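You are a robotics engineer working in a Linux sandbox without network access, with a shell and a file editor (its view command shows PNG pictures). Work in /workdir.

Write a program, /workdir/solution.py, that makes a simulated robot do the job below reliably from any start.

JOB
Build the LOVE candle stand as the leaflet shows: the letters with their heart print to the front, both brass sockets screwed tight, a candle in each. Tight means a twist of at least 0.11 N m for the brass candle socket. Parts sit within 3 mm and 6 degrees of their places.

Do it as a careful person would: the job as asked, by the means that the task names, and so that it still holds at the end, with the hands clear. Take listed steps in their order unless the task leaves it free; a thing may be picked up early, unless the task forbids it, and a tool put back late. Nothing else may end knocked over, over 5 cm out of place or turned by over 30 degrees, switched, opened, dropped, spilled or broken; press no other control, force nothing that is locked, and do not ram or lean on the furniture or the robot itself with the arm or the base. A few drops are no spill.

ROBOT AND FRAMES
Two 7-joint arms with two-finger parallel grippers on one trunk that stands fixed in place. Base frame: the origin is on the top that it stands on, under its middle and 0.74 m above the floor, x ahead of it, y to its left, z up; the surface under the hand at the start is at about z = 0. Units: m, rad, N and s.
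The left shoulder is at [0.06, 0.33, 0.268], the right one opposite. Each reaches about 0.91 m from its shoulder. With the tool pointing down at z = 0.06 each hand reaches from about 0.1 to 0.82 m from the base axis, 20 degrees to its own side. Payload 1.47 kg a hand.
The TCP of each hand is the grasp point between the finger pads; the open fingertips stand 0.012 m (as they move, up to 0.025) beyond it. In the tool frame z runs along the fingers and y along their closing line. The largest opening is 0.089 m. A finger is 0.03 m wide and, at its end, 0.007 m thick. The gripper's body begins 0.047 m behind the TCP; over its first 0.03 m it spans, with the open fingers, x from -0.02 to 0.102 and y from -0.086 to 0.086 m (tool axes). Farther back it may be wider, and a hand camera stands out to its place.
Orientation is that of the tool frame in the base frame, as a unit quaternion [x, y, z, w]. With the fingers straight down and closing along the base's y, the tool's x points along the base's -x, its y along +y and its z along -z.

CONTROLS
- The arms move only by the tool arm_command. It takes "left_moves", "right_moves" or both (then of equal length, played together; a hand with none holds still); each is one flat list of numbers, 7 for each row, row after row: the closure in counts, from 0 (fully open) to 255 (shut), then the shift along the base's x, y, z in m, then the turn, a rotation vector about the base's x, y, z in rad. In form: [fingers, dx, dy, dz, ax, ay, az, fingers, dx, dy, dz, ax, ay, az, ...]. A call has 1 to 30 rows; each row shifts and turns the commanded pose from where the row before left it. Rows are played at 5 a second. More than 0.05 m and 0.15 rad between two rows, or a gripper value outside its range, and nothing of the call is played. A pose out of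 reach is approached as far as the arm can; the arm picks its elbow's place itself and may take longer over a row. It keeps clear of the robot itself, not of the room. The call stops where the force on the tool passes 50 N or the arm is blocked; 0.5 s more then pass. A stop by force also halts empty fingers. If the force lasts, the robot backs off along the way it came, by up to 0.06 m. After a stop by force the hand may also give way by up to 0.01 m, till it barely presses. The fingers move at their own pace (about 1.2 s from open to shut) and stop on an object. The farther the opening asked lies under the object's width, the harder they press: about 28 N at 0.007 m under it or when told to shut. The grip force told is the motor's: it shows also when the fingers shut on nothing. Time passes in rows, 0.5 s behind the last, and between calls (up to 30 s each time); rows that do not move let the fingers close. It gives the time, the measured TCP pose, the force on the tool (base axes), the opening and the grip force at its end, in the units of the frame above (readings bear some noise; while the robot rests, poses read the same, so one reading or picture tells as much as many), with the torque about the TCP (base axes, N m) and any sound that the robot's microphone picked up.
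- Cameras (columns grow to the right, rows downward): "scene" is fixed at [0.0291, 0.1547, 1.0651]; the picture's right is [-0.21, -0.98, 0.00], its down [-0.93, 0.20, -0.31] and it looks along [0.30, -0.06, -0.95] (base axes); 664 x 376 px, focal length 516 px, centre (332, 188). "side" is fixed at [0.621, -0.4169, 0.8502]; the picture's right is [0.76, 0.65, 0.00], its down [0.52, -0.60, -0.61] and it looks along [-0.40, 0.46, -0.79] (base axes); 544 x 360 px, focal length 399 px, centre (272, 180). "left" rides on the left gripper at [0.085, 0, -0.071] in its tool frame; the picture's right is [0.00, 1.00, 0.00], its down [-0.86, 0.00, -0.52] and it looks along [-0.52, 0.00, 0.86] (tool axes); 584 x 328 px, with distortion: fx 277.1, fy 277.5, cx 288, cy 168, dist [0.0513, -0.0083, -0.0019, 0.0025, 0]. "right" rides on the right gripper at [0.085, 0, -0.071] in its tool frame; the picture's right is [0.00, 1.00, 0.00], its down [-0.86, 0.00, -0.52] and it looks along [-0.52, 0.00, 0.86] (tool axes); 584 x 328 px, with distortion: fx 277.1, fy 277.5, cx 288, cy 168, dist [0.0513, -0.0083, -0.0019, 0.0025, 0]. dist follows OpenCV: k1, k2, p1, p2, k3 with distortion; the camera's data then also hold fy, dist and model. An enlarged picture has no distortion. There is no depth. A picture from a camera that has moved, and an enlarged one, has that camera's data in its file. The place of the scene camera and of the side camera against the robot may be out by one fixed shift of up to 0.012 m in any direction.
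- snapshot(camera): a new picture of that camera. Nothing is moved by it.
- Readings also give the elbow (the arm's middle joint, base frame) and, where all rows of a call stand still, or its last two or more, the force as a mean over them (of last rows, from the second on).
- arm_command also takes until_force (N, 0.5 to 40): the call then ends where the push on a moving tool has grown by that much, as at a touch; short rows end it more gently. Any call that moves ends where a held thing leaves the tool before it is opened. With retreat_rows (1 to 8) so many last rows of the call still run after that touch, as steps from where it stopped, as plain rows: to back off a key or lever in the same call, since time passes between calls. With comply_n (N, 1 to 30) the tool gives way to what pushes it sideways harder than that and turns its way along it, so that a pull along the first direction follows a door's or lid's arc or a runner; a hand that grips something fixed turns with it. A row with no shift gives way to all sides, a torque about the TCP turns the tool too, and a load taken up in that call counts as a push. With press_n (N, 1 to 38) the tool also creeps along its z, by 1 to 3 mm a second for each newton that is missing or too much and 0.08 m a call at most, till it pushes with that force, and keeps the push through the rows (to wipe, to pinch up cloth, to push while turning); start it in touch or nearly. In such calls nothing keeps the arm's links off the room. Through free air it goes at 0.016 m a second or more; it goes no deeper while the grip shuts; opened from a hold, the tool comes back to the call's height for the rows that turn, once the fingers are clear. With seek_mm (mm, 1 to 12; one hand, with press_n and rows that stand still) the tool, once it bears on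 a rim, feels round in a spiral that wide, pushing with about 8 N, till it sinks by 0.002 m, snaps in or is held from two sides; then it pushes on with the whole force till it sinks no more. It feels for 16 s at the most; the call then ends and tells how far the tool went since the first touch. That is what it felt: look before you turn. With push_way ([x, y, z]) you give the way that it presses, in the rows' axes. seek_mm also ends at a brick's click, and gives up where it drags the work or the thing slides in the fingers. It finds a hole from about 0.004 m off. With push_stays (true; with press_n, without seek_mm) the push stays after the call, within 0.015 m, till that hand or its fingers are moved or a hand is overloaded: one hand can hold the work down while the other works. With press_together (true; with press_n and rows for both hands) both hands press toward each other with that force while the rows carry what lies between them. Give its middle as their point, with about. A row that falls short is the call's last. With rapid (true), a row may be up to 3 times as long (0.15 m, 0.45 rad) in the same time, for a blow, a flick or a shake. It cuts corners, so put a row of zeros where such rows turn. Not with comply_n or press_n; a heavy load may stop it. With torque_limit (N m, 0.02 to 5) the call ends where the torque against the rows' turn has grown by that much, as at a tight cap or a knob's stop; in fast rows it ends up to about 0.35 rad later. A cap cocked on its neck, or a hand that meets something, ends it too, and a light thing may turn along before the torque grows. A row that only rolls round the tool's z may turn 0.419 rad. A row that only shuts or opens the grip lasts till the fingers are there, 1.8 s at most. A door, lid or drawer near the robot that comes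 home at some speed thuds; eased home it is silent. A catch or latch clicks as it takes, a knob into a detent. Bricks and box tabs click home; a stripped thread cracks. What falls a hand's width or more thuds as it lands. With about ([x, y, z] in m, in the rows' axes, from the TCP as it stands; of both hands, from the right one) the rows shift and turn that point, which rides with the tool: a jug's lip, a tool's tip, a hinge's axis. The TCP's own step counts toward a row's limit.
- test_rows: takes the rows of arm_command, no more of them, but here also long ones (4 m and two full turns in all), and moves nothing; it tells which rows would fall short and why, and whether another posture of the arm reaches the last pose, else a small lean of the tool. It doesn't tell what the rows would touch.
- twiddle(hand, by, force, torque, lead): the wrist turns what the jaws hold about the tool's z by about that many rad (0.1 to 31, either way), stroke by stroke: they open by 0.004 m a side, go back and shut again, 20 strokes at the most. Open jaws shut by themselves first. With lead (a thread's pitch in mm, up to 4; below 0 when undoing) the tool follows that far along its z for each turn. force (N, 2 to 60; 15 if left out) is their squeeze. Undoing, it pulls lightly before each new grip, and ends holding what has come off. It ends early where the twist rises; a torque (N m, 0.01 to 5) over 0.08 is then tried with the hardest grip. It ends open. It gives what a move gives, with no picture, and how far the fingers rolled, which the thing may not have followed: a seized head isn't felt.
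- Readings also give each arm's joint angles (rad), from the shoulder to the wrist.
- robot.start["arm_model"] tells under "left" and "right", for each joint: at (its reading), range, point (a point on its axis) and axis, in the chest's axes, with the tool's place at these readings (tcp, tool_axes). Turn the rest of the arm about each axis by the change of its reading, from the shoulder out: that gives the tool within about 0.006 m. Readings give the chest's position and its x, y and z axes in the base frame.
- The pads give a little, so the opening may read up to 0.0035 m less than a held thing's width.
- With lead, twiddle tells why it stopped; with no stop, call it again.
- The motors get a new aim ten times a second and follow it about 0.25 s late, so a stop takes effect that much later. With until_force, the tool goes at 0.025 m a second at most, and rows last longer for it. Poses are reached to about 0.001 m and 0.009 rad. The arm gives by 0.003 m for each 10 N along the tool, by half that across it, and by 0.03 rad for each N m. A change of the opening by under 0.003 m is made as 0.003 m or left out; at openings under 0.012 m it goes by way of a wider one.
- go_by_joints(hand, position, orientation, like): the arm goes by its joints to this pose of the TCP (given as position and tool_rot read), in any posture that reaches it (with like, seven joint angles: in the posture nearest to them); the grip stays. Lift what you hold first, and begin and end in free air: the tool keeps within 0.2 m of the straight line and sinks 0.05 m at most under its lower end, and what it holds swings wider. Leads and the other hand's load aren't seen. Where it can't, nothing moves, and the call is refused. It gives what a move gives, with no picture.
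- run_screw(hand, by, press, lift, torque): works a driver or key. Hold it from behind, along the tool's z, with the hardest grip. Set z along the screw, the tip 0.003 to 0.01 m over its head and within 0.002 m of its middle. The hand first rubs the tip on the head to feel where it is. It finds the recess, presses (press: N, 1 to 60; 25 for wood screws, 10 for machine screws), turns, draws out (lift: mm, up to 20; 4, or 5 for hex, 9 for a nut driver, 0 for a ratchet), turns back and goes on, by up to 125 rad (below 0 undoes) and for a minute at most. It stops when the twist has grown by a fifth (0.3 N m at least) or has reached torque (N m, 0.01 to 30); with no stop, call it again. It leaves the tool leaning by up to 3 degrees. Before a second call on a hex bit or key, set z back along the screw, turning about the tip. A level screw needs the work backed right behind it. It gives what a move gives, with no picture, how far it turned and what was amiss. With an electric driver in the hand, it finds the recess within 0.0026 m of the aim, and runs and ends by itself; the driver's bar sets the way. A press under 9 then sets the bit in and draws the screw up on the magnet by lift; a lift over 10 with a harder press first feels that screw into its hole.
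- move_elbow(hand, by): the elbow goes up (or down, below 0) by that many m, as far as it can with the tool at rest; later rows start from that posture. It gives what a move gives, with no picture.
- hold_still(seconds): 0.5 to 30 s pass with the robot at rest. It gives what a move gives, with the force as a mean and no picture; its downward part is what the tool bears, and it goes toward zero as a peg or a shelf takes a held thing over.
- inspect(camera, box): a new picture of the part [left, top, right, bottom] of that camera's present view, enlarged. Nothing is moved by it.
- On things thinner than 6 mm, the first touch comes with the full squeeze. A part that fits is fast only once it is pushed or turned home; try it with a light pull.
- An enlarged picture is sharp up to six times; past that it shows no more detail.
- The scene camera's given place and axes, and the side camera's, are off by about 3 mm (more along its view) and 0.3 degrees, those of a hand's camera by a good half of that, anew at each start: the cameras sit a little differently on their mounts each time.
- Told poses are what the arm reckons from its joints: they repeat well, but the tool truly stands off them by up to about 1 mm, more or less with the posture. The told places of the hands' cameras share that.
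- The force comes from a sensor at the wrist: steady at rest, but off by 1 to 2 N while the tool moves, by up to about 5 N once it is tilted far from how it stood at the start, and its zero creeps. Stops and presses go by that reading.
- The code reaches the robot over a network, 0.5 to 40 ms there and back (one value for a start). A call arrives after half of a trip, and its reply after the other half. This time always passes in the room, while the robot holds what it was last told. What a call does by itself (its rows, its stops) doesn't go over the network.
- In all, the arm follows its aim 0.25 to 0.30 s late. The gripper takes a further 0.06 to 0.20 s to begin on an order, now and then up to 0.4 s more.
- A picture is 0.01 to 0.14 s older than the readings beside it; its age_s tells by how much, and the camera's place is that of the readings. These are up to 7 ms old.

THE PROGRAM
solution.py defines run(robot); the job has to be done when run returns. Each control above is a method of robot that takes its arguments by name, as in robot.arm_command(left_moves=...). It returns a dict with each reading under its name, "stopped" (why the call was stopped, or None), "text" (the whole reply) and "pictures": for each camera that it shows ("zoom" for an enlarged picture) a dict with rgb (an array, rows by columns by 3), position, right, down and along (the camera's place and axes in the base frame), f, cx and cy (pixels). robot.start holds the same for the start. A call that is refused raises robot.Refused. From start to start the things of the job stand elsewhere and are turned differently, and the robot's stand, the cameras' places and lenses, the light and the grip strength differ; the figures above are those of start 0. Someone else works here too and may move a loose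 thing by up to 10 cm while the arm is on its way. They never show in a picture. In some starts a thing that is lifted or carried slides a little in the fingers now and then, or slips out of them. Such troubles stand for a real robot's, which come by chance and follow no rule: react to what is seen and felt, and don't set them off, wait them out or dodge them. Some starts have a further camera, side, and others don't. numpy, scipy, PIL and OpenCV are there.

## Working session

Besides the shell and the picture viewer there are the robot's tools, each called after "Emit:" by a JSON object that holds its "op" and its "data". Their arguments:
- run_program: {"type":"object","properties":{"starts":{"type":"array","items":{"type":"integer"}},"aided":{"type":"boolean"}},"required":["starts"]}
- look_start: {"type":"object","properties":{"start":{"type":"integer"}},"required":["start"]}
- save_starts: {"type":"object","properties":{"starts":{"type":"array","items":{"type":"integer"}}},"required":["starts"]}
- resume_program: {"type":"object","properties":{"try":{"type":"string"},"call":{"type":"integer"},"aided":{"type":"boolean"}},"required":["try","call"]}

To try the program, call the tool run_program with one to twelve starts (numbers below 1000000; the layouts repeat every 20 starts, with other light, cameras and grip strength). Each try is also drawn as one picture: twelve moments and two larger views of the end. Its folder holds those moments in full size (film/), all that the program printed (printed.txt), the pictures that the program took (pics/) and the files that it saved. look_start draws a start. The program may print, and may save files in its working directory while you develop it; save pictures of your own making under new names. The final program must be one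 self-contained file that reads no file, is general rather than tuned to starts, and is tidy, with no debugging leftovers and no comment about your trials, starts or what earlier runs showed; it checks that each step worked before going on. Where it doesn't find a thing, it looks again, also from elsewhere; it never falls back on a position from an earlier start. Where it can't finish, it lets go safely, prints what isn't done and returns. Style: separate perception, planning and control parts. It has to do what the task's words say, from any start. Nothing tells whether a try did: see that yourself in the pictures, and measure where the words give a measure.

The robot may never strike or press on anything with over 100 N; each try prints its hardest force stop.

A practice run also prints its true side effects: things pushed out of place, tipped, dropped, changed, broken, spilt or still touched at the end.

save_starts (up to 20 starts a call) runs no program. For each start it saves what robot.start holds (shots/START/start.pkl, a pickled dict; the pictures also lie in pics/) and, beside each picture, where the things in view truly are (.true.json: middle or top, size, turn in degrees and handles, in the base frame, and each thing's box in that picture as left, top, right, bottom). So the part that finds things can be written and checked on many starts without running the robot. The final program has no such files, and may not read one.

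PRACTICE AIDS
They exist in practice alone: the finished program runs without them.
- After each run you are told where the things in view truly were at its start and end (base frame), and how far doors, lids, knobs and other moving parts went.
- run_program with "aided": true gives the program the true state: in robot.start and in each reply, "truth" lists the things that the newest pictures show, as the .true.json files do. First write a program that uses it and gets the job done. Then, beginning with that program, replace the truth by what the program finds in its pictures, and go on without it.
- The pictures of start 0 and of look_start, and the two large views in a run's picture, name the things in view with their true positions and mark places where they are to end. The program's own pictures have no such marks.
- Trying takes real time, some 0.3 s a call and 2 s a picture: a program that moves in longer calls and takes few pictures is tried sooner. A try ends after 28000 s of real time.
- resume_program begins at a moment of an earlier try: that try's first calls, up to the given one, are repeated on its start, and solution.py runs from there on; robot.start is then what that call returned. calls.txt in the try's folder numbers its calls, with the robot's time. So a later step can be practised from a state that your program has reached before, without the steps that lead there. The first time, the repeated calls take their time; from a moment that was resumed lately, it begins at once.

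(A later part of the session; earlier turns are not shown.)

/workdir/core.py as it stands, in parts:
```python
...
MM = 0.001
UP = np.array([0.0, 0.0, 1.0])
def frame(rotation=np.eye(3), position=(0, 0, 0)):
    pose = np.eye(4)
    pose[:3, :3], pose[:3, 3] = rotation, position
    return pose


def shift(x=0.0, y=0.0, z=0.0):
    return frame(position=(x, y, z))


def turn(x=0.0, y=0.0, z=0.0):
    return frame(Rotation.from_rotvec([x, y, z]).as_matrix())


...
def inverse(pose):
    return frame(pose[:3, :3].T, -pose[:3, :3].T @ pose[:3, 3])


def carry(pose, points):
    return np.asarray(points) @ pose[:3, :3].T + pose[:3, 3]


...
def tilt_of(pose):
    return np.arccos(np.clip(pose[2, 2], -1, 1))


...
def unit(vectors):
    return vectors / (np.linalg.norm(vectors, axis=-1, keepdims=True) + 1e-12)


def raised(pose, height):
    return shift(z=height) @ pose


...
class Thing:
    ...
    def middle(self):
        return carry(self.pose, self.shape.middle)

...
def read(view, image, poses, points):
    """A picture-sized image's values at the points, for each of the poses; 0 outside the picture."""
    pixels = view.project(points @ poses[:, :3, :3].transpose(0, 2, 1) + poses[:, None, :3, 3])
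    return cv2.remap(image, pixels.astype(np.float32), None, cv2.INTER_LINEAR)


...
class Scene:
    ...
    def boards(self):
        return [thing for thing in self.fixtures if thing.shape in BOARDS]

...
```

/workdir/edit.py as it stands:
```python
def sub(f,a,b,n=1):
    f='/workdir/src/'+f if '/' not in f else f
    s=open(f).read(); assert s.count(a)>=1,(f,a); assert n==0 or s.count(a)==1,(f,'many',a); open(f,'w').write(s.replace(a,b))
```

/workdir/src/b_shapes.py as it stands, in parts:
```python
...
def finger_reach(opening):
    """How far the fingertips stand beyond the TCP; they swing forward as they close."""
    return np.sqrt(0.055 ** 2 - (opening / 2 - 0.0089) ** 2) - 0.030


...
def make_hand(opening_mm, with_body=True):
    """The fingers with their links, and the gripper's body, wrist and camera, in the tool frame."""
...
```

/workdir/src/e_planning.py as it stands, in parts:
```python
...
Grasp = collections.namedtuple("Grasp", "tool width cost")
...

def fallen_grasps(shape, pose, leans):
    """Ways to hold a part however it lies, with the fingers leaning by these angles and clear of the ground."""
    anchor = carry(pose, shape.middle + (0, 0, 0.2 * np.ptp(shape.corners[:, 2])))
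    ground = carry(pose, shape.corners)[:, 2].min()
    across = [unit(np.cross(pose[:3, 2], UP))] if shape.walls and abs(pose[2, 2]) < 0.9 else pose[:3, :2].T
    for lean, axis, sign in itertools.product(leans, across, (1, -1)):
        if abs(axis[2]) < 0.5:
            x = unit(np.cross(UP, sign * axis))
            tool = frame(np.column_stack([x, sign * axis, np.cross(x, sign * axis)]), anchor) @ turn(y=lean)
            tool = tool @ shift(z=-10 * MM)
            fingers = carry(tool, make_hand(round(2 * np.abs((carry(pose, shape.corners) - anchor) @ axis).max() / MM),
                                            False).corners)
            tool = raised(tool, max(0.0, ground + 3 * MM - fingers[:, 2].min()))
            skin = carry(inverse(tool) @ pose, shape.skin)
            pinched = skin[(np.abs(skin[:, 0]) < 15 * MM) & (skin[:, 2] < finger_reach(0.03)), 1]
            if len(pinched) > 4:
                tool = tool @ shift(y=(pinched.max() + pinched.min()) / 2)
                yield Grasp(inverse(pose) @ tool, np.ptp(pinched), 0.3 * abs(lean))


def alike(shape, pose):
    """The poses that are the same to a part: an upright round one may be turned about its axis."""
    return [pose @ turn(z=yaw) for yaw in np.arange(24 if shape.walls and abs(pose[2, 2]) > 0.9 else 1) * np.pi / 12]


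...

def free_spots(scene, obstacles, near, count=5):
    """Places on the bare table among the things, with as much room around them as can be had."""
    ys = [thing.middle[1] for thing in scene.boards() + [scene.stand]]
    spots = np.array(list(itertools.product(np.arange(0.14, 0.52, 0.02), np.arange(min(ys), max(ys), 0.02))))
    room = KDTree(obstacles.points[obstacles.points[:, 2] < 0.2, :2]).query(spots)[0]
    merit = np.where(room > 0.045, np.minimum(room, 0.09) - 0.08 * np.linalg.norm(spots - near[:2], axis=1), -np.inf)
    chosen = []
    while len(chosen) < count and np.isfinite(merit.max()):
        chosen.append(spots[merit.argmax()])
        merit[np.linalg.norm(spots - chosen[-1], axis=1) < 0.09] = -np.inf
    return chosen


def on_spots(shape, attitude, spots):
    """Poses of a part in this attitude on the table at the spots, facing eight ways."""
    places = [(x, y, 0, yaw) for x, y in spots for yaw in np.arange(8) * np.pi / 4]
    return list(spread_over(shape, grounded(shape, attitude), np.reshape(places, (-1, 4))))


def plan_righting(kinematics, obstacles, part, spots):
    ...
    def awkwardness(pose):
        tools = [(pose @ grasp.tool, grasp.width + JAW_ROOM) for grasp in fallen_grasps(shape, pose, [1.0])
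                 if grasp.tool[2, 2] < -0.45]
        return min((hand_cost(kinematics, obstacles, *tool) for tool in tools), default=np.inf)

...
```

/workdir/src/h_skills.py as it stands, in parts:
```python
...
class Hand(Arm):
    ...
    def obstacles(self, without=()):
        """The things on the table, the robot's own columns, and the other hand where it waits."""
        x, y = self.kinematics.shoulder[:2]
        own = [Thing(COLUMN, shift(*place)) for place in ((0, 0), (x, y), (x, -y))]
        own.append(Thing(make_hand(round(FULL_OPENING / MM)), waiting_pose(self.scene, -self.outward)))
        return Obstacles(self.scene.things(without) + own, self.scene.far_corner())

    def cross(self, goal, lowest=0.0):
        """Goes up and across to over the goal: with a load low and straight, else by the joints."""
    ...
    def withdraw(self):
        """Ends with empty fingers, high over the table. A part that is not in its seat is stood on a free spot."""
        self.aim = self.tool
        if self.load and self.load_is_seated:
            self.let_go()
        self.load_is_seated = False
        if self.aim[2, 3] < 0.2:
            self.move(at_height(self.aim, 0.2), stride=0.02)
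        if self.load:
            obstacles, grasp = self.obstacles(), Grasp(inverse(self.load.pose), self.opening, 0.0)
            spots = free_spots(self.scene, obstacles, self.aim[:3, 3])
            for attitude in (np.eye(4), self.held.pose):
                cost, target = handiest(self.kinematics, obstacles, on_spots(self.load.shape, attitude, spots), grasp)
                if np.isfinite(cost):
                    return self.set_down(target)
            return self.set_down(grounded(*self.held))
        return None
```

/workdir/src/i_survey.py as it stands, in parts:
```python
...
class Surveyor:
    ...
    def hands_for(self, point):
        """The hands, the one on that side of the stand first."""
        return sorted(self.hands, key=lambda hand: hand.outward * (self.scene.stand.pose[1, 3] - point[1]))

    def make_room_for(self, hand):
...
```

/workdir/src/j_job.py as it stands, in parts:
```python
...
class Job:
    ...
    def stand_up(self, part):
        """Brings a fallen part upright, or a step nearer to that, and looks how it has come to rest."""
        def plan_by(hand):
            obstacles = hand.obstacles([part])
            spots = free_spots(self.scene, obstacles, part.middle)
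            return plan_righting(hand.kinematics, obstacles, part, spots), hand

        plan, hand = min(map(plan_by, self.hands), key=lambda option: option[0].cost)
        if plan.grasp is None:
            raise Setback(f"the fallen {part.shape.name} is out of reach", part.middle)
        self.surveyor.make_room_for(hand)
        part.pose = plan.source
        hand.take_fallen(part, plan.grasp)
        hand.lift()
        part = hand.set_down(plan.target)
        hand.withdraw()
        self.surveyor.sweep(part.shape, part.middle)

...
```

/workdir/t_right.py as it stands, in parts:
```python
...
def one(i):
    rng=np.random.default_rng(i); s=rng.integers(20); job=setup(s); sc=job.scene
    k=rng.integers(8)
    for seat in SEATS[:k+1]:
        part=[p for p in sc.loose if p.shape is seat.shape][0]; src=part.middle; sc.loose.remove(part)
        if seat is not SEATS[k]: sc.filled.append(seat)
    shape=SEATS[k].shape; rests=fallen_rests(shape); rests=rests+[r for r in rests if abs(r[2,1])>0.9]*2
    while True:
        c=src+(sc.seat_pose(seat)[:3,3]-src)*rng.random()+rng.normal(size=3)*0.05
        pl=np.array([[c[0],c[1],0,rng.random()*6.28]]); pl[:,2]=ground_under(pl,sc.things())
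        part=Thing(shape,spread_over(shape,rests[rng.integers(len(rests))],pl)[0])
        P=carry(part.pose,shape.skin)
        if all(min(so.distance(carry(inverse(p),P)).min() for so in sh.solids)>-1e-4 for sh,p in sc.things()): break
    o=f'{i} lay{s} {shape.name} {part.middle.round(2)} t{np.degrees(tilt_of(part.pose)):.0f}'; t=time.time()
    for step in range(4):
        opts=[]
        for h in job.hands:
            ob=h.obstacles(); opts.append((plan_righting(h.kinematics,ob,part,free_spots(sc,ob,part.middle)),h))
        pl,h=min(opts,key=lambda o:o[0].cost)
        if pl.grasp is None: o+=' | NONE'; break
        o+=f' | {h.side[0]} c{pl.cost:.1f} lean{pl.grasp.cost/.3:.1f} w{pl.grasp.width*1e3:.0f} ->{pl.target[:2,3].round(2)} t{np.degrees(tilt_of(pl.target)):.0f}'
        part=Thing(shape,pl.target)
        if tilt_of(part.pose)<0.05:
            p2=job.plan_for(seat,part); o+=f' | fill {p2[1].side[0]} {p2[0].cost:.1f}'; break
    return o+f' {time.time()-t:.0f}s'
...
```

```bash
cd /workdir && python - <<'E'
from edit import sub
s=open('src/e_planning.py').read()
a=s.index('def fallen_grasps'); b=s.index('def alike')
s=s[:a]+'''def fallen_grasps(shape, pose, leans):
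    """Ways to hold a part however it lies, with the fingers leaning by these angles and clear of the ground."""
    corners, length = carry(pose, shape.corners), np.ptp(shape.corners[:, 2])
    across = [unit(np.cross(pose[:3, 2], UP))] if shape.walls and abs(pose[2, 2]) < 0.9 else pose[:3, :2].T
    axes = [sign * axis for axis in across if abs(axis[2]) < 0.5 for sign in (1, -1)]
    for (share, cost), lean, y in itertools.product(((0.2, 0.0), (-0.2, 1.0)), leans, axes):
        x, anchor = unit(np.cross(UP, y)), carry(pose, shape.middle + (0, 0, share * length))
        tool = frame(np.column_stack([x, y, np.cross(x, y)]), anchor) @ turn(y=lean) @ shift(z=-10 * MM)
        fingers = carry(tool, make_hand(round(np.ptp(corners @ y) / MM), False).corners)
        tool = raised(tool, max(0.0, corners[:, 2].min() + 2 * MM - fingers[:, 2].min()))
        skin = carry(inverse(tool) @ pose, shape.skin)
        pinched = skin[(np.abs(skin[:, 0]) < 15 * MM) & (skin[:, 2] < finger_reach(0.03)), 1]
        if len(pinched) > 4:
            tool = tool @ shift(y=(pinched.max() + pinched.min()) / 2)
            yield Grasp(inverse(pose) @ tool, np.ptp(pinched), cost + 0.3 * abs(lean - 0.4))


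'''+s[b:]
a=s.index('def free_spots'); b=s.index('def on_spots')
s=s[:a]+'''def free_spots(scene, kinematics, obstacles, count=5):
    """Places on the bare table within an arm's easy reach, with as much room around them as can be had."""
    ys = [thing.middle[1] for thing in scene.boards() + [scene.stand]]
    spots = np.array(list(itertools.product(np.arange(0.14, 0.52, 0.02), np.arange(min(ys), max(ys) + 0.01, 0.02))))
    room = KDTree(obstacles.points[obstacles.points[:, 2] < 0.2, :2]).query(spots)[0]
    reach = np.linalg.norm(spots - kinematics.shoulder[:2], axis=1)
    usable = (room > 0.045) & (reach > 0.24) & (kinematics.outward * (spots[:, 1] - ys[-1]) > -0.1)
    merit, chosen = np.where(usable, np.minimum(room, 0.09) - 0.05 * np.abs(spots[:, 1] - ys[-1]), -np.inf), []
    while len(chosen) < count and np.isfinite(merit.max()):
        chosen.append(spots[merit.argmax()])
        merit[np.linalg.norm(spots - chosen[-1], axis=1) < 0.08] = -np.inf
    return chosen


'''+s[b:]
open('src/e_planning.py','w').write(s)
sub('e_planning.py',"if grasp.tool[2, 2] < -0.45]\n        return","if grasp.tool[2, 2] < -0.45 and grasp.cost < 1]\n        return")
sub('h_skills.py',"free_spots(self.scene, obstacles, self.aim[:3, 3])","free_spots(self.scene, self.kinematics, obstacles)")
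sub('j_job.py',"free_spots(self.scene, obstacles, part.middle)","free_spots(self.scene, hand.kinematics, obstacles)")
sub('j_job.py',"map(plan_by, self.hands)","map(plan_by, self.surveyor.hands_for(part.middle))")
sub('i_survey.py','''        """The hands, the one on that side of the stand first."""
        return sorted(self.hands, key=lambda hand: hand.outward * (self.scene.stand.pose[1, 3] - point[1]))
''','''        """The hands that can work at a point without crossing under the other arm, the nearer one first."""
        def far_side(hand):
            return hand.outward * (self.scene.stand.pose[1, 3] - point[1])

        return sorted((hand for hand in self.hands if far_side(hand) < 0.2), key=far_side)
''')
sub('/workdir/t_right.py',"for h in job.hands:","for h in job.surveyor.hands_for(part.middle):")
sub('/workdir/t_right.py',"free_spots(sc,ob,part.middle)","free_spots(sc,h.kinematics,ob)")
sub('/workdir/t_right.py',"lean{pl.grasp.cost/.3:.1f}","lean{np.pi-tilt_of(pl.source@pl.grasp.tool):.1f}")
E
sh build.sh; OMP_NUM_THREADS=1 timeout 560 python t_right.py 0 24
```

```text
0 lay17 E [0.35 0.23 0.02] t90 | l c0.5 lean0.8 w48 ->[0.14 0.05] t0 | fill l 1.3 7s
1 lay9 V [ 0.29 -0.06  0.03] t90 | l c0.8 lean0.5 w47 ->[0.5  0.28] t0 | fill l 0.6 5s
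2 lay16 L [0.36 0.04 0.03] t90 | l c1.0 lean0.5 w19 ->[ 0.22 -0.08] t0 | fill r 0.1 5s
3 lay16 socket [ 0.34 -0.26  0.03] t90 | r c11.0 lean0.4 w30 ->[ 0.22 -0.01] t90 | l c0.4 lean1.0 w30 ->[ 0.16 -0.02] t0 | fill r 0.1 8s
4 lay14 candle [ 0.3  -0.41  0.03] t90 | r c3.0 lean1.0 w21 ->[ 0.16 -0.11] t0 | fill l 0.2 15s
5 lay13 candle [ 0.28 -0.36  0.03] t90 | r c1.5 lean0.8 w20 ->[ 0.22 -0.15] t0 | fill r 0.3 7s
6 lay8 V [0.2  0.27 0.02] t90 | l c6.9 lean1.0 w34 ->[0.48 0.35] t0 | fill l 0.4 5s
7 lay18 E [ 0.27 -0.07  0.03] t90 | r c10.7 lean0.4 w48 ->[ 0.38 -0.18] t90 | r c0.5 lean0.5 w48 ->[0.4  0.09] t0 | fill l 0.7 12s
8 lay14 L [ 0.24 -0.04  0.04] t180 | NONE 6s
9 lay8 candle [0.21 0.11 0.04] t90 | NONE 2s
10 lay15 candle [ 0.33 -0.39  0.03] t90 | r c1.6 lean1.0 w20 ->[ 0.2  -0.11] t0 | fill r 0.2 19s
11 lay2 socket [ 0.34 -0.47  0.01] t90 | r c11.2 lean0.0 w30 ->[0.39 0.05] t90 | r c0.2 lean1.0 w30 ->[ 0.5 -0.3] t0 | fill r 0.1 8s
12 lay12 L [0.34 0.01 0.03] t90 | l c0.3 lean0.5 w19 ->[ 0.44 -0.02] t0 | fill r 0.1 9s
13 lay17 candle [ 0.32 -0.23  0.01] t90 | r c1.0 lean0.8 w20 ->[ 0.14 -0.07] t0 | fill l 0.0 7s
14 lay3 candle [ 0.23 -0.22  0.03] t90 | r c0.7 lean0.5 w20 ->[0.14 0.13] t0 | fill l 0.7 10s
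15 lay18 E [ 0.36 -0.03  0.04] t180 | NONE 6s
16 lay10 V [0.32 0.32 0.03] t79 | l c0.3 lean0.5 w12 ->[ 0.22 -0.05] t0 | fill r 0.4 6s
17 lay14 candle [ 0.35 -0.36  0.03] t90 | r c0.5 lean0.5 w20 ->[ 0.42 -0.19] t0 | fill r 0.0 8s
18 lay17 O [ 0.33 -0.07  0.03] t90 | r c0.7 lean0.8 w52 ->[ 0.2  -0.01] t0 | fill l 0.1 7s
19 lay11 O [ 0.33 -0.04  0.03] t90 | l c2.7 lean0.5 w52 ->[ 0.14 -0.06] t0 | fill r 1.4 10s
20 lay17 L [ 0.22 -0.1   0.02] t118 | NONE 5s
21 lay6 candle [0.29 0.02 0.01] t90 | l c0.5 lean0.5 w20 ->[ 0.22 -0.15] t0 | fill r 0.3 12s
22 lay15 L [0.34 0.03 0.03] t90 | r c0.3 lean0.8 w19 ->[ 0.14 -0.05] t0 | fill l 0.0 7s
23 lay0 E [0.34 0.43 0.06] t180 | NONE 4s
```

Emit:
{"op": "run_program", "data": {"starts": [101,102,107,113,114,108], "aided": true}}

```text
start 101: the program ran to its end; ended at 769 s after 556 calls; force stops 0; side effects: none; picture: runs/016_start101/film.png
truly, at the start (base frame, m): letter stand middle [0.327, -0.026, 0.017], turned -78.0 degrees; block letter l middle [0.339, 0.243, 0.045], turned -111.0 degrees; block letter o middle [0.237, 0.282, 0.045], turned -111.0 degrees; block letter v middle [0.376, 0.336, 0.045], turned -111.0 degrees; block letter e middle [0.273, 0.376, 0.045], turned -111.0 degrees; battery taper candle middle [0.345, -0.265, 0.063], turned -90.0 degrees; battery taper candle middle [0.345, -0.355, 0.063], turned -90.0 degrees; brass candle socket middle [0.25, -0.265, 0.032], turned -90.0 degrees; brass candle socket middle [0.25, -0.355, 0.032], turned -90.0 degrees; leaflet middle [0.556, -0.032, 0.133], turned -92.0 degrees; candle board middle [0.295, -0.31, 0.008], turned -90.0 degrees; letter board middle [0.306, 0.309, 0.008], turned -111.0 degrees
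truly, at the end (base frame, m): letter stand middle [0.321, -0.028, 0.017], turned -79.0 degrees; block letter l middle [0.313, 0.059, 0.057], turned -80.0 degrees; block letter o middle [0.324, 0.002, 0.057], turned -79.0 degrees; block letter v middle [0.335, -0.055, 0.057], turned -79.0 degrees; block letter e middle [0.346, -0.112, 0.057], turned -79.0 degrees; battery taper candle middle [0.293, 0.12, 0.099], turned -9.0 degrees; battery taper candle middle [0.349, -0.175, 0.099], turned -6.0 degrees; brass candle socket middle [0.294, 0.12, 0.044], turned 20.0 degrees; brass candle socket middle [0.349, -0.175, 0.044], turned 117.0 degrees; letter board middle [0.306, 0.309, 0.008], turned -111.0 degrees; candle board middle [0.295, -0.31, 0.008], turned -90.0 degrees
!! posture off left [ 1.16  0.   -0.22  2.24  0.    0.89  0.55] [1.004, 0.007, -0.072, 2.243, 0.003, 0.894, 0.545]
!! SETBACK in lift the socket has slipped out of the fingers
!! SETBACK in withdraw the right hand did not get there: stopped in row 2 (right hand): the held thing left the tool; the commanded pose is now the measured one
!! posture off right [ 1.06 -0.   -0.24  2.01 -0.    1.14  0.21] [0.813, 0.0, 0.0, 2.005, 0.0, 1.136, 0.202]
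!! swing with load -1.0 [ 0.25 -0.36  0.07] [ 0.35 -0.98 -0.76  3.14 -0.76  0.98  1.13] -> [ 0.35 -0.17  0.06] [ 0.47 -0.11  0.01  2.73 -0.    0.51 -2.35]
!! posture off right [ 1.06 -0.02 -0.24  2.02 -0.    1.13  0.24] [0.714, -0.012, 0.105, 2.018, 0.0, 1.14, 0.234]
Done.
 go_by_joints t769 r tool(420.4 -428.3 300.6 h180) w88.7 ey-0.29 j4 2.19  
Done.
max left elbow over room 0.000 t 769.0

start 102: the program ran to its end; ended at 342 s after 241 calls; force stops 0; side effects: none; picture: runs/016_start102/film.png
truly, at the start (base frame, m): letter stand middle [0.266, -0.029, 0.017], turned -52.0 degrees; block letter l middle [0.353, 0.221, 0.045], turned -83.0 degrees; block letter o middle [0.244, 0.206, 0.045], turned -83.0 degrees; block letter v middle [0.34, 0.32, 0.045], turned -83.0 degrees; block letter e middle [0.231, 0.306, 0.045], turned -83.0 degrees; battery taper candle middle [0.38, -0.313, 0.063], turned -84.0 degrees; battery taper candle middle [0.389, -0.403, 0.063], turned -84.0 degrees; brass candle socket middle [0.285, -0.323, 0.032], turned -84.0 degrees; brass candle socket middle [0.294, -0.413, 0.032], turned -84.0 degrees; candle board middle [0.335, -0.363, 0.008], turned -84.0 degrees; leaflet middle [0.574, -0.013, 0.133], turned -90.0 degrees; letter board middle [0.292, 0.264, 0.008], turned -83.0 degrees
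truly, at the end (base frame, m): letter stand middle [0.268, -0.033, 0.017], turned -52.0 degrees; block letter l middle [0.353, 0.221, 0.045], turned -83.0 degrees; block letter o middle [0.244, 0.206, 0.045], turned -83.0 degrees; block letter v middle [0.34, 0.32, 0.045], turned -83.0 degrees; block letter e middle [0.231, 0.306, 0.045], turned -83.0 degrees; battery taper candle middle [0.38, -0.313, 0.063], turned -84.0 degrees; battery taper candle middle [0.389, -0.403, 0.063], turned -84.0 degrees; brass candle socket middle [0.285, -0.323, 0.032], turned -84.0 degrees; brass candle socket middle [0.174, 0.084, 0.044], turned 78.0 degrees; letter board middle [0.292, 0.264, 0.008], turned -83.0 degrees; candle board middle [0.335, -0.363, 0.008], turned -84.0 degrees; leaflet middle [0.574, -0.013, 0.133], turned -90.0 degrees
!! posture off left [ 1.28 -0.1  -0.24  2.35 -0.03  0.88  1.62] [1.124, -0.096, -0.08, 2.356, -0.007, 0.878, 1.604]
!! SETBACK in carry_to the socket does not show in the fingers
!! posture off left [ 1.08  0.06 -0.25  1.96  0.02  1.12 -0.62] [0.937, 0.063, -0.099, 1.955, 0.005, 1.124, -0.604]
!! SETBACK in fill the left elbow would come too near the wall
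!! SETBACK in withdraw the left elbow would come too near the wall
!! SETBACK in withdraw the left elbow would come too near the wall
!! SETBACK in withdraw the left elbow would come too near the wall
!! SETBACK in withdraw the left elbow would come too near the wall
Not done: socket by the E, letter L, letter O, letter V, letter E, candle by the L, candle by the E
Setback: the left elbow would come too near the wall.
Not done: socket by the E, letter L, letter O, letter V, letter E, candle by the L, candle by the E
max left elbow over room 0.019 t 342.4

start 107: the program ran to its end; ended at 1456 s after 1050 calls; force stops 0; side effects: none; picture: runs/016_start107/film.png
truly, at the start (base frame, m): letter stand middle [0.309, 0.068, 0.017], turned -51.0 degrees; block letter l middle [0.425, 0.388, 0.045], turned -68.0 degrees; block letter o middle [0.323, 0.347, 0.045], turned -68.0 degrees; block letter v middle [0.388, 0.481, 0.045], turned -68.0 degrees; block letter e middle [0.286, 0.44, 0.045], turned -68.0 degrees; battery taper candle middle [0.439, -0.17, 0.063], turned -98.0 degrees; battery taper candle middle [0.426, -0.259, 0.063], turned -98.0 degrees; brass candle socket middle [0.345, -0.156, 0.032], turned -98.0 degrees; brass candle socket middle [0.332, -0.245, 0.032], turned -98.0 degrees; candle board middle [0.383, -0.207, 0.008], turned -98.0 degrees; leaflet middle [0.605, 0.097, 0.133], turned -88.0 degrees; letter board middle [0.355, 0.414, 0.008], turned -68.0 degrees
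truly, at the end (base frame, m): letter stand middle [0.308, 0.066, 0.017], turned -52.0 degrees; block letter l middle [0.26, 0.139, 0.057], turned -51.0 degrees; block letter o middle [0.296, 0.093, 0.057], turned -52.0 degrees; block letter v middle [0.332, 0.048, 0.057], turned -52.0 degrees; block letter e middle [0.368, 0.002, 0.057], turned -52.0 degrees; battery taper candle middle [0.215, 0.184, 0.099], turned -97.0 degrees; battery taper candle middle [0.4, -0.052, 0.099], turned -43.0 degrees; brass candle socket middle [0.215, 0.183, 0.044], turned 55.0 degrees; brass candle socket middle [0.401, -0.052, 0.044], turned 134.0 degrees; letter board middle [0.355, 0.414, 0.008], turned -68.0 degrees; candle board middle [0.383, -0.207, 0.008], turned -98.0 degrees
!! SETBACK in carry_to the right hand did not get there: out of reach
!! SETBACK in carry_to the right hand did not get there: out of reach
!! posture off left [ 0.94  0.02 -0.26  1.81  0.01  1.31 -0.61] [0.688, 0.023, -0.009, 1.808, 0.0, 1.309, -0.606]
!! posture off left [ 0.76  0.07 -0.28  1.98  0.02  1.09  0.59] [0.592, 0.07, -0.105, 1.981, 0.01, 1.093, 0.597]
!! swing none -1.0 [ 0.42 -0.33  0.3 ] [ 0.12 -0.4  -0.11  2.22 -0.04  1.32  0.02] -> [ 0.2  -0.01  0.09] [ 1.19 -0.13 -0.03  2.65 -0.01  0.62  0.08]
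!! SETBACK in lower the candle by the L meets nothing where its seat should be
!! posture off left [ 0.94  0.02 -0.26  1.81  0.01  1.31 -0.61] [0.714, 0.024, -0.037, 1.805, -0.002, 1.312, -0.602]
!! swing none -1.0 [ 0.42 -0.33  0.3 ] [ 0.12 -0.4  -0.11  2.23 -0.04  1.32  0.03] -> [ 0.2  -0.01  0.09] [ 1.17 -0.13 -0.01  2.65 -0.    0.62 -0.12]
!! SETBACK in carry_to the right hand did not get there: out of reach
!! posture off left [ 0.94  0.03 -0.26  1.8   0.01  1.31 -0.61] [0.681, 0.028, 0.002, 1.799, -0.003, 1.316, -0.602]
!! posture off left [ 0.76  0.07 -0.28  1.98  0.02  1.09  0.59] [0.585, 0.07, -0.096, 1.983, 0.009, 1.089, 0.6]
!! swing none -1.0 [ 0.42 -0.33  0.3 ] [ 0.11 -0.4  -0.11  2.23 -0.04  1.32  0.03] -> [ 0.2  -0.01  0.09] [ 1.28 -0.14 -0.12  2.66 -0.03  0.62 -0.01]
 go_by_joints t1456 l tool(419.8 464.8 299.8 h-180) w88.7 ey0.29 j4 2.16  
Done.
max left elbow over room 0.000 t 1455.8

start 113: the program ran to its end; ended at 671 s after 483 calls; force stops 0; side effects: none; picture: runs/016_start113/film.png
truly, at the start (base frame, m): letter stand middle [0.332, -0.089, 0.017], turned -76.0 degrees; block letter l middle [0.35, 0.16, 0.045], turned -90.0 degrees; block letter o middle [0.24, 0.159, 0.045], turned -90.0 degrees; block letter v middle [0.35, 0.26, 0.045], turned -90.0 degrees; block letter e middle [0.24, 0.26, 0.045], turned -90.0 degrees; battery taper candle middle [0.345, -0.365, 0.063], turned -90.0 degrees; battery taper candle middle [0.345, -0.455, 0.063], turned -90.0 degrees; brass candle socket middle [0.253, -0.351, 0.032], turned 82.0 degrees; brass candle socket middle [0.269, -0.47, 0.032], turned 149.0 degrees; leaflet middle [0.558, -0.072, 0.133], turned -90.0 degrees; candle board middle [0.295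, -0.41, 0.008], turned -90.0 degrees; letter board middle [0.295, 0.21, 0.008], turned -90.0 degrees
truly, at the end (base frame, m): letter stand middle [0.333, -0.088, 0.017], turned -77.0 degrees; block letter l middle [0.321, -0.001, 0.057], turned -77.0 degrees; block letter o middle [0.334, -0.058, 0.057], turned -77.0 degrees; block letter v middle [0.348, -0.115, 0.057], turned -77.0 degrees; block letter e middle [0.24, 0.26, 0.045], turned -90.0 degrees; battery taper candle middle [0.345, -0.365, 0.063], turned -90.0 degrees; battery taper candle middle [0.345, -0.455, 0.063], turned -90.0 degrees; brass candle socket middle [0.367, -0.234, 0.044], turned -159.0 degrees; brass candle socket middle [0.299, 0.058, 0.044], turned 114.0 degrees; candle board middle [0.295, -0.41, 0.008], turned -90.0 degrees; letter board middle [0.295, 0.21, 0.008], turned -90.0 degrees
!! swing with load -1.0 [ 0.25 -0.35  0.07] [ 0.35 -0.93 -0.71  3.14 -0.7   0.94 -0.33] -> [ 0.37 -0.23  0.06] [ 0.44 -0.14 -0.15  2.77 -0.06  0.52 -2.31]
!! | the left forearm leant on something, up to 103 N
!! | stopped in row 1 (left hand): the arm was blocked (forearm on something outside); the commanded pose is now the measured one
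!! SETBACK in take the fingers met something beside the E
!! | the left forearm leant on something, up to 120 N
!! | stopped in row 1 (left hand): the arm was blocked (forearm on something outside); the commanded pose is now the measured one
!! SETBACK in take the fingers met something beside the E
!! | the left forearm leant on something, up to 91 N
!! | stopped in row 1 (left hand): the arm was blocked (forearm on something outside); the commanded pose is now the measured one
!! SETBACK in take the fingers met something beside the E
!! | the left forearm leant on something, up to 100 N
!! | stopped in row 1 (left hand): the arm was blocked (forearm on something outside); the commanded pose is now the measured one
 go_by_joints t671 l tool(420.3 312.5 299.6 h-180) w31.6 ey0.34 j4 2.23  
Not done: letter E, candle by the L, candle by the E
max left elbow over room 0.054 t 671.4

start 114: the program ran to its end; ended at 806 s after 584 calls; force stops 0; side effects: none; picture: runs/016_start114/film.png
truly, at the start (base frame, m): letter stand middle [0.305, -0.109, 0.017], turned -85.0 degrees; block letter l middle [0.349, 0.148, 0.045], turned -88.0 degrees; block letter o middle [0.239, 0.144, 0.045], turned -88.0 degrees; block letter v middle [0.346, 0.247, 0.045], turned -88.0 degrees; block letter e middle [0.236, 0.244, 0.045], turned -88.0 degrees; battery taper candle middle [0.395, -0.365, 0.063], turned -92.0 degrees; battery taper candle middle [0.391, -0.455, 0.063], turned -92.0 degrees; brass candle socket middle [0.3, -0.362, 0.032], turned -92.0 degrees; brass candle socket middle [0.296, -0.452, 0.032], turned -92.0 degrees; leaflet middle [0.576, -0.138, 0.133], turned -89.0 degrees; candle board middle [0.343, -0.408, 0.008],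 turned -92.0 degrees; letter board middle [0.292, 0.196, 0.008], turned -88.0 degrees
truly, at the end (base frame, m): letter stand middle [0.303, -0.104, 0.017], turned -85.0 degrees; block letter l middle [0.303, -0.017, 0.057], turned -85.0 degrees; block letter o middle [0.309, -0.075, 0.057], turned -84.0 degrees; block letter v middle [0.314, -0.132, 0.057], turned -85.0 degrees; block letter e middle [0.234, 0.244, 0.045], turned -89.0 degrees; battery taper candle middle [0.395, -0.365, 0.063], turned -92.0 degrees; battery taper candle middle [0.391, -0.455, 0.063], turned -92.0 degrees; brass candle socket middle [0.289, 0.045, 0.044], turned -145.0 degrees; brass candle socket middle [0.318, -0.253, 0.044], turned 50.0 degrees; candle board middle [0.343, -0.408, 0.008], turned -92.0 degrees; letter board middle [0.29, 0.196, 0.008], turned -89.0 degrees; leaflet middle [0.576, -0.138, 0.133], turned -89.0 degrees
!! posture off left [ 1.07  0.07 -0.01  1.75  0.    1.32 -1.6 ] [0.881, 0.075, 0.19, 1.745, -0.017, 1.325, -1.59]
!! SETBACK in take the socket is not where it was
!! swing with load -1.0 [ 0.35 -0.47  0.07] [-0.29 -0.21 -0.17  2.78 -0.08  0.57 -0.37] -> [ 0.32 -0.25  0.06] [ 0.07 -0.35  0.26  2.95  0.17  0.53 -2.47]
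!! swing none 1.0 [0.42 0.29 0.3 ] [ 0.16 -0.4  -0.04  2.22 -0.02  1.32  0.13] -> [0.35 0.15 0.06] [ 0.66 -0.08 -0.12  2.72 -0.02  0.5  -0.98]
!! swing none 1.0 [ 0.31 -0.08  0.14] [ 0.07  0.25  0.99  2.14 -0.27  0.88 -0.26] -> [0.35 0.25 0.06] [ 0.4  -0.22 -0.13  2.85 -0.06  0.5  -1.22]
!! | the left forearm leant on something, up to 94 N
!! | stopped in row 1 (left hand): the arm was blocked (forearm on something outside); the commanded pose is now the measured one
!! SETBACK in take the fingers met something beside the E
!! | the left forearm leant on something, up to 92 N
!! | stopped in row 1 (left hand): the arm was blocked (forearm on something outside); the commanded pose is now the measured one
!! SETBACK in take the fingers met something beside the E
!! | the left forearm leant on something, up to 119 N
 go_by_joints t806 l tool(420.3 296.2 299.6 h-180) w32.0 ey0.34 j4 2.23  
Not done: letter E, candle by the L, candle by the E
max left elbow over room 0.052 t 805.8

start 108: the program ran to its end; ended at 727 s after 520 calls; force stops 0; side effects: none; picture: runs/016_start108/film.png
truly, at the start (base frame, m): letter stand middle [0.264, 0.04, 0.017], turned -72.0 degrees; block letter l middle [0.35, 0.31, 0.045], turned -90.0 degrees; block letter o middle [0.24, 0.309, 0.045], turned -90.0 degrees; block letter v middle [0.35, 0.41, 0.045], turned -90.0 degrees; block letter e middle [0.24, 0.41, 0.045], turned -90.0 degrees; battery taper candle middle [0.361, -0.2, 0.063], turned -90.0 degrees; battery taper candle middle [0.362, -0.29, 0.063], turned -90.0 degrees; brass candle socket middle [0.266, -0.2, 0.032], turned -90.0 degrees; brass candle socket middle [0.276, -0.297, 0.032], turned -36.0 degrees; leaflet middle [0.551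, 0.074, 0.133], turned -86.0 degrees; candle board middle [0.312, -0.245, 0.008], turned -90.0 degrees; letter board middle [0.295, 0.36, 0.008], turned -90.0 degrees
truly, at the end (base frame, m): letter stand middle [0.263, 0.037, 0.017], turned -72.0 degrees; block letter l middle [0.243, 0.122, 0.057], turned -72.0 degrees; block letter o middle [0.262, 0.066, 0.057], turned -72.0 degrees; block letter v middle [0.28, 0.012, 0.057], turned -72.0 degrees; block letter e middle [0.298, -0.043, 0.057], turned -71.0 degrees; battery taper candle middle [0.216, 0.18, 0.099], turned -19.0 degrees; battery taper candle middle [0.311, -0.105, 0.099], turned -22.0 degrees; brass candle socket middle [0.216, 0.179, 0.044], turned -109.0 degrees; brass candle socket middle [0.311, -0.105, 0.044], turned -47.0 degrees; letter board middle [0.295, 0.36, 0.008], turned -90.0 degrees; candle board middle [0.312, -0.245, 0.008], turned -90.0 degrees; leaflet middle [0.551, 0.074, 0.133], turned -86.0 degrees
!! posture off right [ 1.24  0.05 -0.23  1.95  0.01  1.14  0.28] [1.059, 0.045, -0.044, 1.953, -0.002, 1.141, 0.293]
Done.
 go_by_joints t727 r tool(420.4 -360.8 300.2 h180) w89.0 ey-0.34 j4 2.22  
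Done.
max left elbow over room 0.000 t 726.6
```

```bash
cd /workdir && grep -n "leant" -B12 -A4 runs/016_start113/log.txt | head -24 | cut -c1-200; grep -n "leant" -B8 -A4 runs/016_start114/log.txt | head -16 | cut -c1-200; grep -n "SETBACK in fill" -B10 -A3 runs/016_start102/log.txt | cut -c1-200;  grep -n "out of reach" -B5 -A3 runs/016_start107/log.txt | head -40 | cut -c1-300; ls runs/016_start113/film
```

```text
209-   fit#79 V s0.98 (347.7 -114.1 44.7 y-76.7 t0.1) d [ 0.  -0.3 -0. ] [ 0.  0. -0.]
210-   fit#80 stand s0.97 (333.2 -87.8 27.0 y-76.8 t0.1) d [-0.1 -0.   0. ] [0. 0. 0.]
211- feel_down t473 l tool(347.7 -114.0 67.2 h-77) w12.0 ey0.22 j4 1.98 load(347.8 -114.4 26.9 y-76.7 t0.1) True
212- lower t473 l tool(347.7 -114.0 67.2 h-77) w12.0 ey0.22 j4 1.98 load(347.8 -114.4 26.9 y-76.7 t0.1) -7.579923999400176e-05
213- put_in t473 l tool(347.7 -114.0 67.2 h-77) w12.0 ey0.22 j4 1.98 load(347.8 -114.4 26.9 y-76.7 t0.1) 
214- let_go t477 l tool(347.7 -114.2 139.3 h-77) w28.4 ey0.24 j4 1.93  
215-   fit#81 V s0.95 (347.9 -114.7 26.2 y-76.7 t0.2) d [ 0.3 -0.5 -0.8] [0.2 0.  0. ]
216- check_seat t477 l tool(347.7 -114.2 139.3 h-77) w28.4 ey0.24 j4 1.93  
217-== fill t477 letter V
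218- go_by_joints t487 l tool(240.7 260.4 219.7 h91) w32.3 ey0.15 j4 2.78  
219-   fit#82 E s0.97 (240.6 260.3 15.0 y-90.1 t0.0) d [-0.1 -0.2  0. ] [ 0.   0.  -0.9]
220-   fit#83 E s0.89 (240.6 260.2 15.0 y-89.9 t0.0) d [-0.  -0.1  0. ] [0.  0.  0.2]
221:!! | the left forearm leant on something, up to 103 N
222-!! | stopped in row 1 (left hand): the arm was blocked (forearm on something outside); the commanded pose is now the measured one
223- feel_down t492 l tool(241.7 263.3 127.7 h90) w32.3 ey0.42 j4 3.08  True
224-!! SETBACK in take the fingers met something beside the E
225-Setback: the fingers met something beside the E.
--
252- go_by_joints t528 r tool(361.7 -383.4 233.5 h-158) w88.3 ey-0.34 j4 2.54  
253-   search#99 candle 1s s0.88(345.5 -454.4 3.0 y4.0 t0.0) s0.82(345.0 -364.0 3.0 y23.6 t0.0) s0.61(345.5 -454.3 15.0 y-9.1 t0.0)
254-== examine t528 
255- go_by_joints t531 r tool(420.3 -487.9 300.1 h180) w88.3 ey-0.32 j4 2.13  
256- go_by_joints t534 l tool(323.1 145.0 300.0 h113) w88.8 ey0.35 j4 2.33  
257- go_by_joints t538 l tool(364.0 227.1 232.5 h-167) w88.8 ey0.34 j4 2.51  
296- put_in t586 l tool(314.7 -133.3 66.8 h95) w12.0 ey0.23 j4 1.96 load(313.5 -133.3 26.9 y-85.0 t0.1) 
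297- let_go t590 l tool(315.0 -132.5 138.8 h95) w28.4 ey0.25 j4 1.93  
298-   fit#125 V s0.97 (313.3 -133.0 26.3 y-84.9 t0.1) d [-0.1 -0.  -0.7] [-0.1 -0.1 -0.1]
299- check_seat t590 l tool(315.0 -132.5 138.8 h95) w28.4 ey0.25 j4 1.93  
300-== fill t590 letter V
301- go_by_joints t597 l tool(235.3 243.7 220.1 h92) w32.4 ey0.15 j4 2.76  
302-   fit#126 E s0.95 (232.8 243.7 15.0 y-88.9 t0.0) d [-2.7  0.1  0. ] [ 0.  0. -1.]
303-   fit#127 E s0.91 (233.4 243.5 15.0 y-88.6 t0.0) d [ 0.6 -0.2  0. ] [0.  0.  0.3]
304:!! | the left forearm leant on something, up to 94 N
305-!! | stopped in row 1 (left hand): the arm was blocked (forearm on something outside); the commanded pose is now the measured one
306- feel_down t602 l tool(234.2 246.2 127.3 h92) w32.4 ey0.42 j4 3.07  True
307-!! SETBACK in take the fingers met something beside the E
308-Setback: the fingers met something beside the E.
--
342- go_by_joints t652 r tool(405.3 -378.5 234.0 h-155) w88.8 ey-0.34 j4 2.43  
343-   search#145 candle 1s s0.80(390.5 -455.0 3.0 y13.4 t0.0) s0.79(393.4 -364.8 3.0 y-6.2 t0.0) s0.79(393.4 -364.8 3.0 y-6.1 t0.0)
173- steady_twist t326 l tool(174.2 84.8 59.8 h-140) w29.1 ey0.35 j4 2.92 load(174.9 83.8 28.1 y0.0 t0.0) 0.006666666666666667
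174- steady_twist t333 l tool(174.8 84.3 59.2 h36) w29.1 ey0.37 j4 2.94 load(174.2 85.4 27.5 y175.4 t0.1) 0.16333333333333333
175- steady_twist t336 l tool(174.8 83.9 60.0 h33) w29.1 ey0.37 j4 2.94 load(174.2 85.0 28.3 y173.1 t0.2) 0.15666666666666665
176- steady_twist t339 l tool(175.0 84.0 60.0 h32) w29.1 ey0.37 j4 2.94 load(174.4 85.2 28.3 y171.3 t0.2) 0.17666666666666667
177- let_go t342 l tool(174.8 84.0 102.9 h31) w45.2 ey0.41 j4 2.90  
178-   fit#82 socket s0.28 (174.3 85.3 28.2 y0.0 t0.0) d [-0.1  0.1 -0.1] [0. 0. 0.]
179-   fit#83 socket s0.94 (175.0 83.0 27.0 y0.0 t0.0) d [-0.   0.1 -0.1] [0. 0. 0.]
180-   fit#84 stand s1.00 (268.4 -34.3 27.0 y-51.4 t0.0) d [-0.1 -0.   0. ] [0.  0.  0.2]
181- screw t342 l tool(174.8 84.0 102.9 h31) w45.2 ey0.41 j4 2.90  
182-== fill t342 socket by the L
183:!! SETBACK in fill the left elbow would come too near the wall
184-Setback: the left elbow would come too near the wall.
185-!! SETBACK in withdraw the left elbow would come too near the wall
186-Setback: the left elbow would come too near the wall.
281-   fit#109 candle s0.82 (438.4 -170.1 3.0 y-159.1 t0.0) d [0. 0. 0.] [0. 0. 0.]
282-    true in hand r candle [ 2.3 -0.1 25.3] est [ 0.8 -0.5 25.8] {'size': [0.021, 0.021, 0.119], 'tilt': 0}
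283-   fit#110 candle s0.56 (438.6 -170.7 3.0 y-159.1 t0.0) d [0.  0.7 0. ] [0. 0. 0.]
284- take t585 r tool(437.8 -170.9 88.3 h-159) w20.7 ey-0.30 j4 2.45 load(438.6 -170.7 3.0 y-159.1 t0.0) 
285- lift t586 r tool(438.6 -170.1 113.3 h-159) w20.7 ey-0.31 j4 2.43 load(439.4 -169.9 28.0 y-159.1 t0.0) 
286:    | right hand out of reach, approached as far as the arm can: row 18 (row 18: the arm would meet the other arm; short by 0.016 m and 0.07 rad)
287:!! SETBACK in carry_to the right hand did not get there: out of reach
288:Setback: the right hand did not get there: out of reach.
289- withdraw t591 l tool(420.5 465.6 300.1 h180) w27.9 ey0.29 j4 2.16  
290- feel_down t604 r tool(419.2 133.9 93.9 h-135) w20.7 ey-0.17 j4 1.71 load(419.8 134.1 8.6 y-135.1 t0.2) False
291- feel_down t606 r tool(419.9 134.3 88.9 h-135) w20.7 ey-0.17 j4 1.71 load(420.6 134.8 3.6 y-135.1 t0.0) True
--
350- lift t696 r tool(426.0 -259.2 113.3 h-163) w20.7 ey-0.34 j4 2.56 load(426.2 -259.4 27.7 y-162.7 t0.1) 
351-    true in hand r candle [ 0.9 -0.5 31.2] est [ 0.1  0.3 26.1] {'size': [0.021, 0.021, 0.119], 'tilt': 0}
352-   fit#140 candle s0.41 (215.3 182.9 145.6 y-51.8 t0.2) d [ 0.  -0.1  0. ] [-0.2  0.  -0. ]
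353-    true in hand r candle [ 0.2  0.3 31.2] est [ 0.1  0.3 26.1] {'size': [0.021, 0.021, 0.119], 'tilt': 0}
354-   fit#141 stand s1.00 (306.8 66.0 27.0 y-51.7 t0.0) d [-1.1  1.1  0. ] [0.  0.  0.2]
355:    | right hand out of reach, approached as far as the arm can: row 4 (row 4: the arm would meet the other arm; short by 0.007 m and 0.0 rad)
356:!! SETBACK in carry_to the right hand did not get there: out of reach
357:Setback: the right hand did not get there: out of reach.
358- withdraw t703 l tool(420.2 465.2 299.6 h-180) w88.3 ey0.31 j4 2.16  
359- feel_down t715 r tool(200.9 -7.4 94.6 h-90) w20.7 ey-0.32 j4 2.64 load(200.4 -7.4 9.0 y-89.8 t0.4) False
360- feel_down t716 r tool(200.9 -7.2 93.9 h-90) w20.7 ey-0.32 j4 2.64 load(200.4 -7.2 8.3 y-89.8 t0.4) True
--
471- lift t921 r tool(200.1 -6.1 109.5 h-117) w20.7 ey-0.32 j4 2.63 load(199.3 -6.7 24.5 y-117.6 t0.2) 
472-    true in hand r candle [-0.7 -0.1 25.4] est [-1.  -0.3 25.5] {'size': [0.021, 0.021, 0.119], 'tilt': 0}
473-   fit#187 candle s0.66 (214.5 182.1 100.4 y-52.2 t0.1) d [-0.  -0.6 -0. ] [0.1 0.  0. ]
474-    true in hand r candle [-0.7 -0.1 25.4] est [-1.  -0.9 25.5] {'size': [0.021, 0.021, 0.119], 'tilt': 0}
475-   fit#188 stand s0.93 (306.6 65.7 27.0 y-51.6 t0.0) d [-1.1  0.7  0. ] [0.  0.  0.2]
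476:    | right hand out of reach, approached as far as the arm can: row 1 (row 1: the arm would meet the other arm; short by 0.004 m and 0.0 rad)
477- feel_down t926 r tool(214.3 183.4 186.5 h-52) w20.7 ey-0.22 j4 1.85 load(214.3 182.1 101.5 y-51.7 t0.1) False
478- carry_to t926 r tool(214.3 183.4 186.5 h-52) w20.7 ey-0.22 j4 1.85 load(214.3 182.1 101.5 y-51.7 t0.1) 
479-    true in hand r candle [-0.8  0.1 25.5] est [-1.  -0.9 25.5] {'size': [0.021, 0.021, 0.119], 'tilt': 0}
480-    true in hand r candle [-0.8  0.1 25.5] est [-1.  -0.9 25.5] {'size': [0.021, 0.021, 0.119], 'tilt': 0}
481-   fit#189 candle s0.57 (214.4 182.2 101.5 y-51.7 t0.1) d [ 0.   0.1 -0. ] [-0.  0. -0.]
482-   fit#190 stand s0.91 (307.0 65.6 27.0 y-51.6 t0.0) d [ 0.4 -0.1  0. ] [0.  0.  0.1]
483:    | right hand out of reach, approached as far as the arm can: row 1 (row 1: the arm would meet the other arm; short by 0.046 m and 0.0 rad)
484- feel_down t938 r tool(214.3 183.5 186.5 h-52) w20.7 ey-0.22 j4 1.85 load(214.4 182.3 101.5 y-51.7 t0.1) False
485-!! SETBACK in lower the candle by the L meets nothing where its seat should be
486-Setback: the candle by the L meets nothing where its seat should be.
00_0s.png
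01_22s.png
02_58s.png
03_89s.png
04_130s.png
05_165s.png
06_229s.png
07_283s.png
08_391s.png
09_487s.png
10_628s.png
11_671s.png
```

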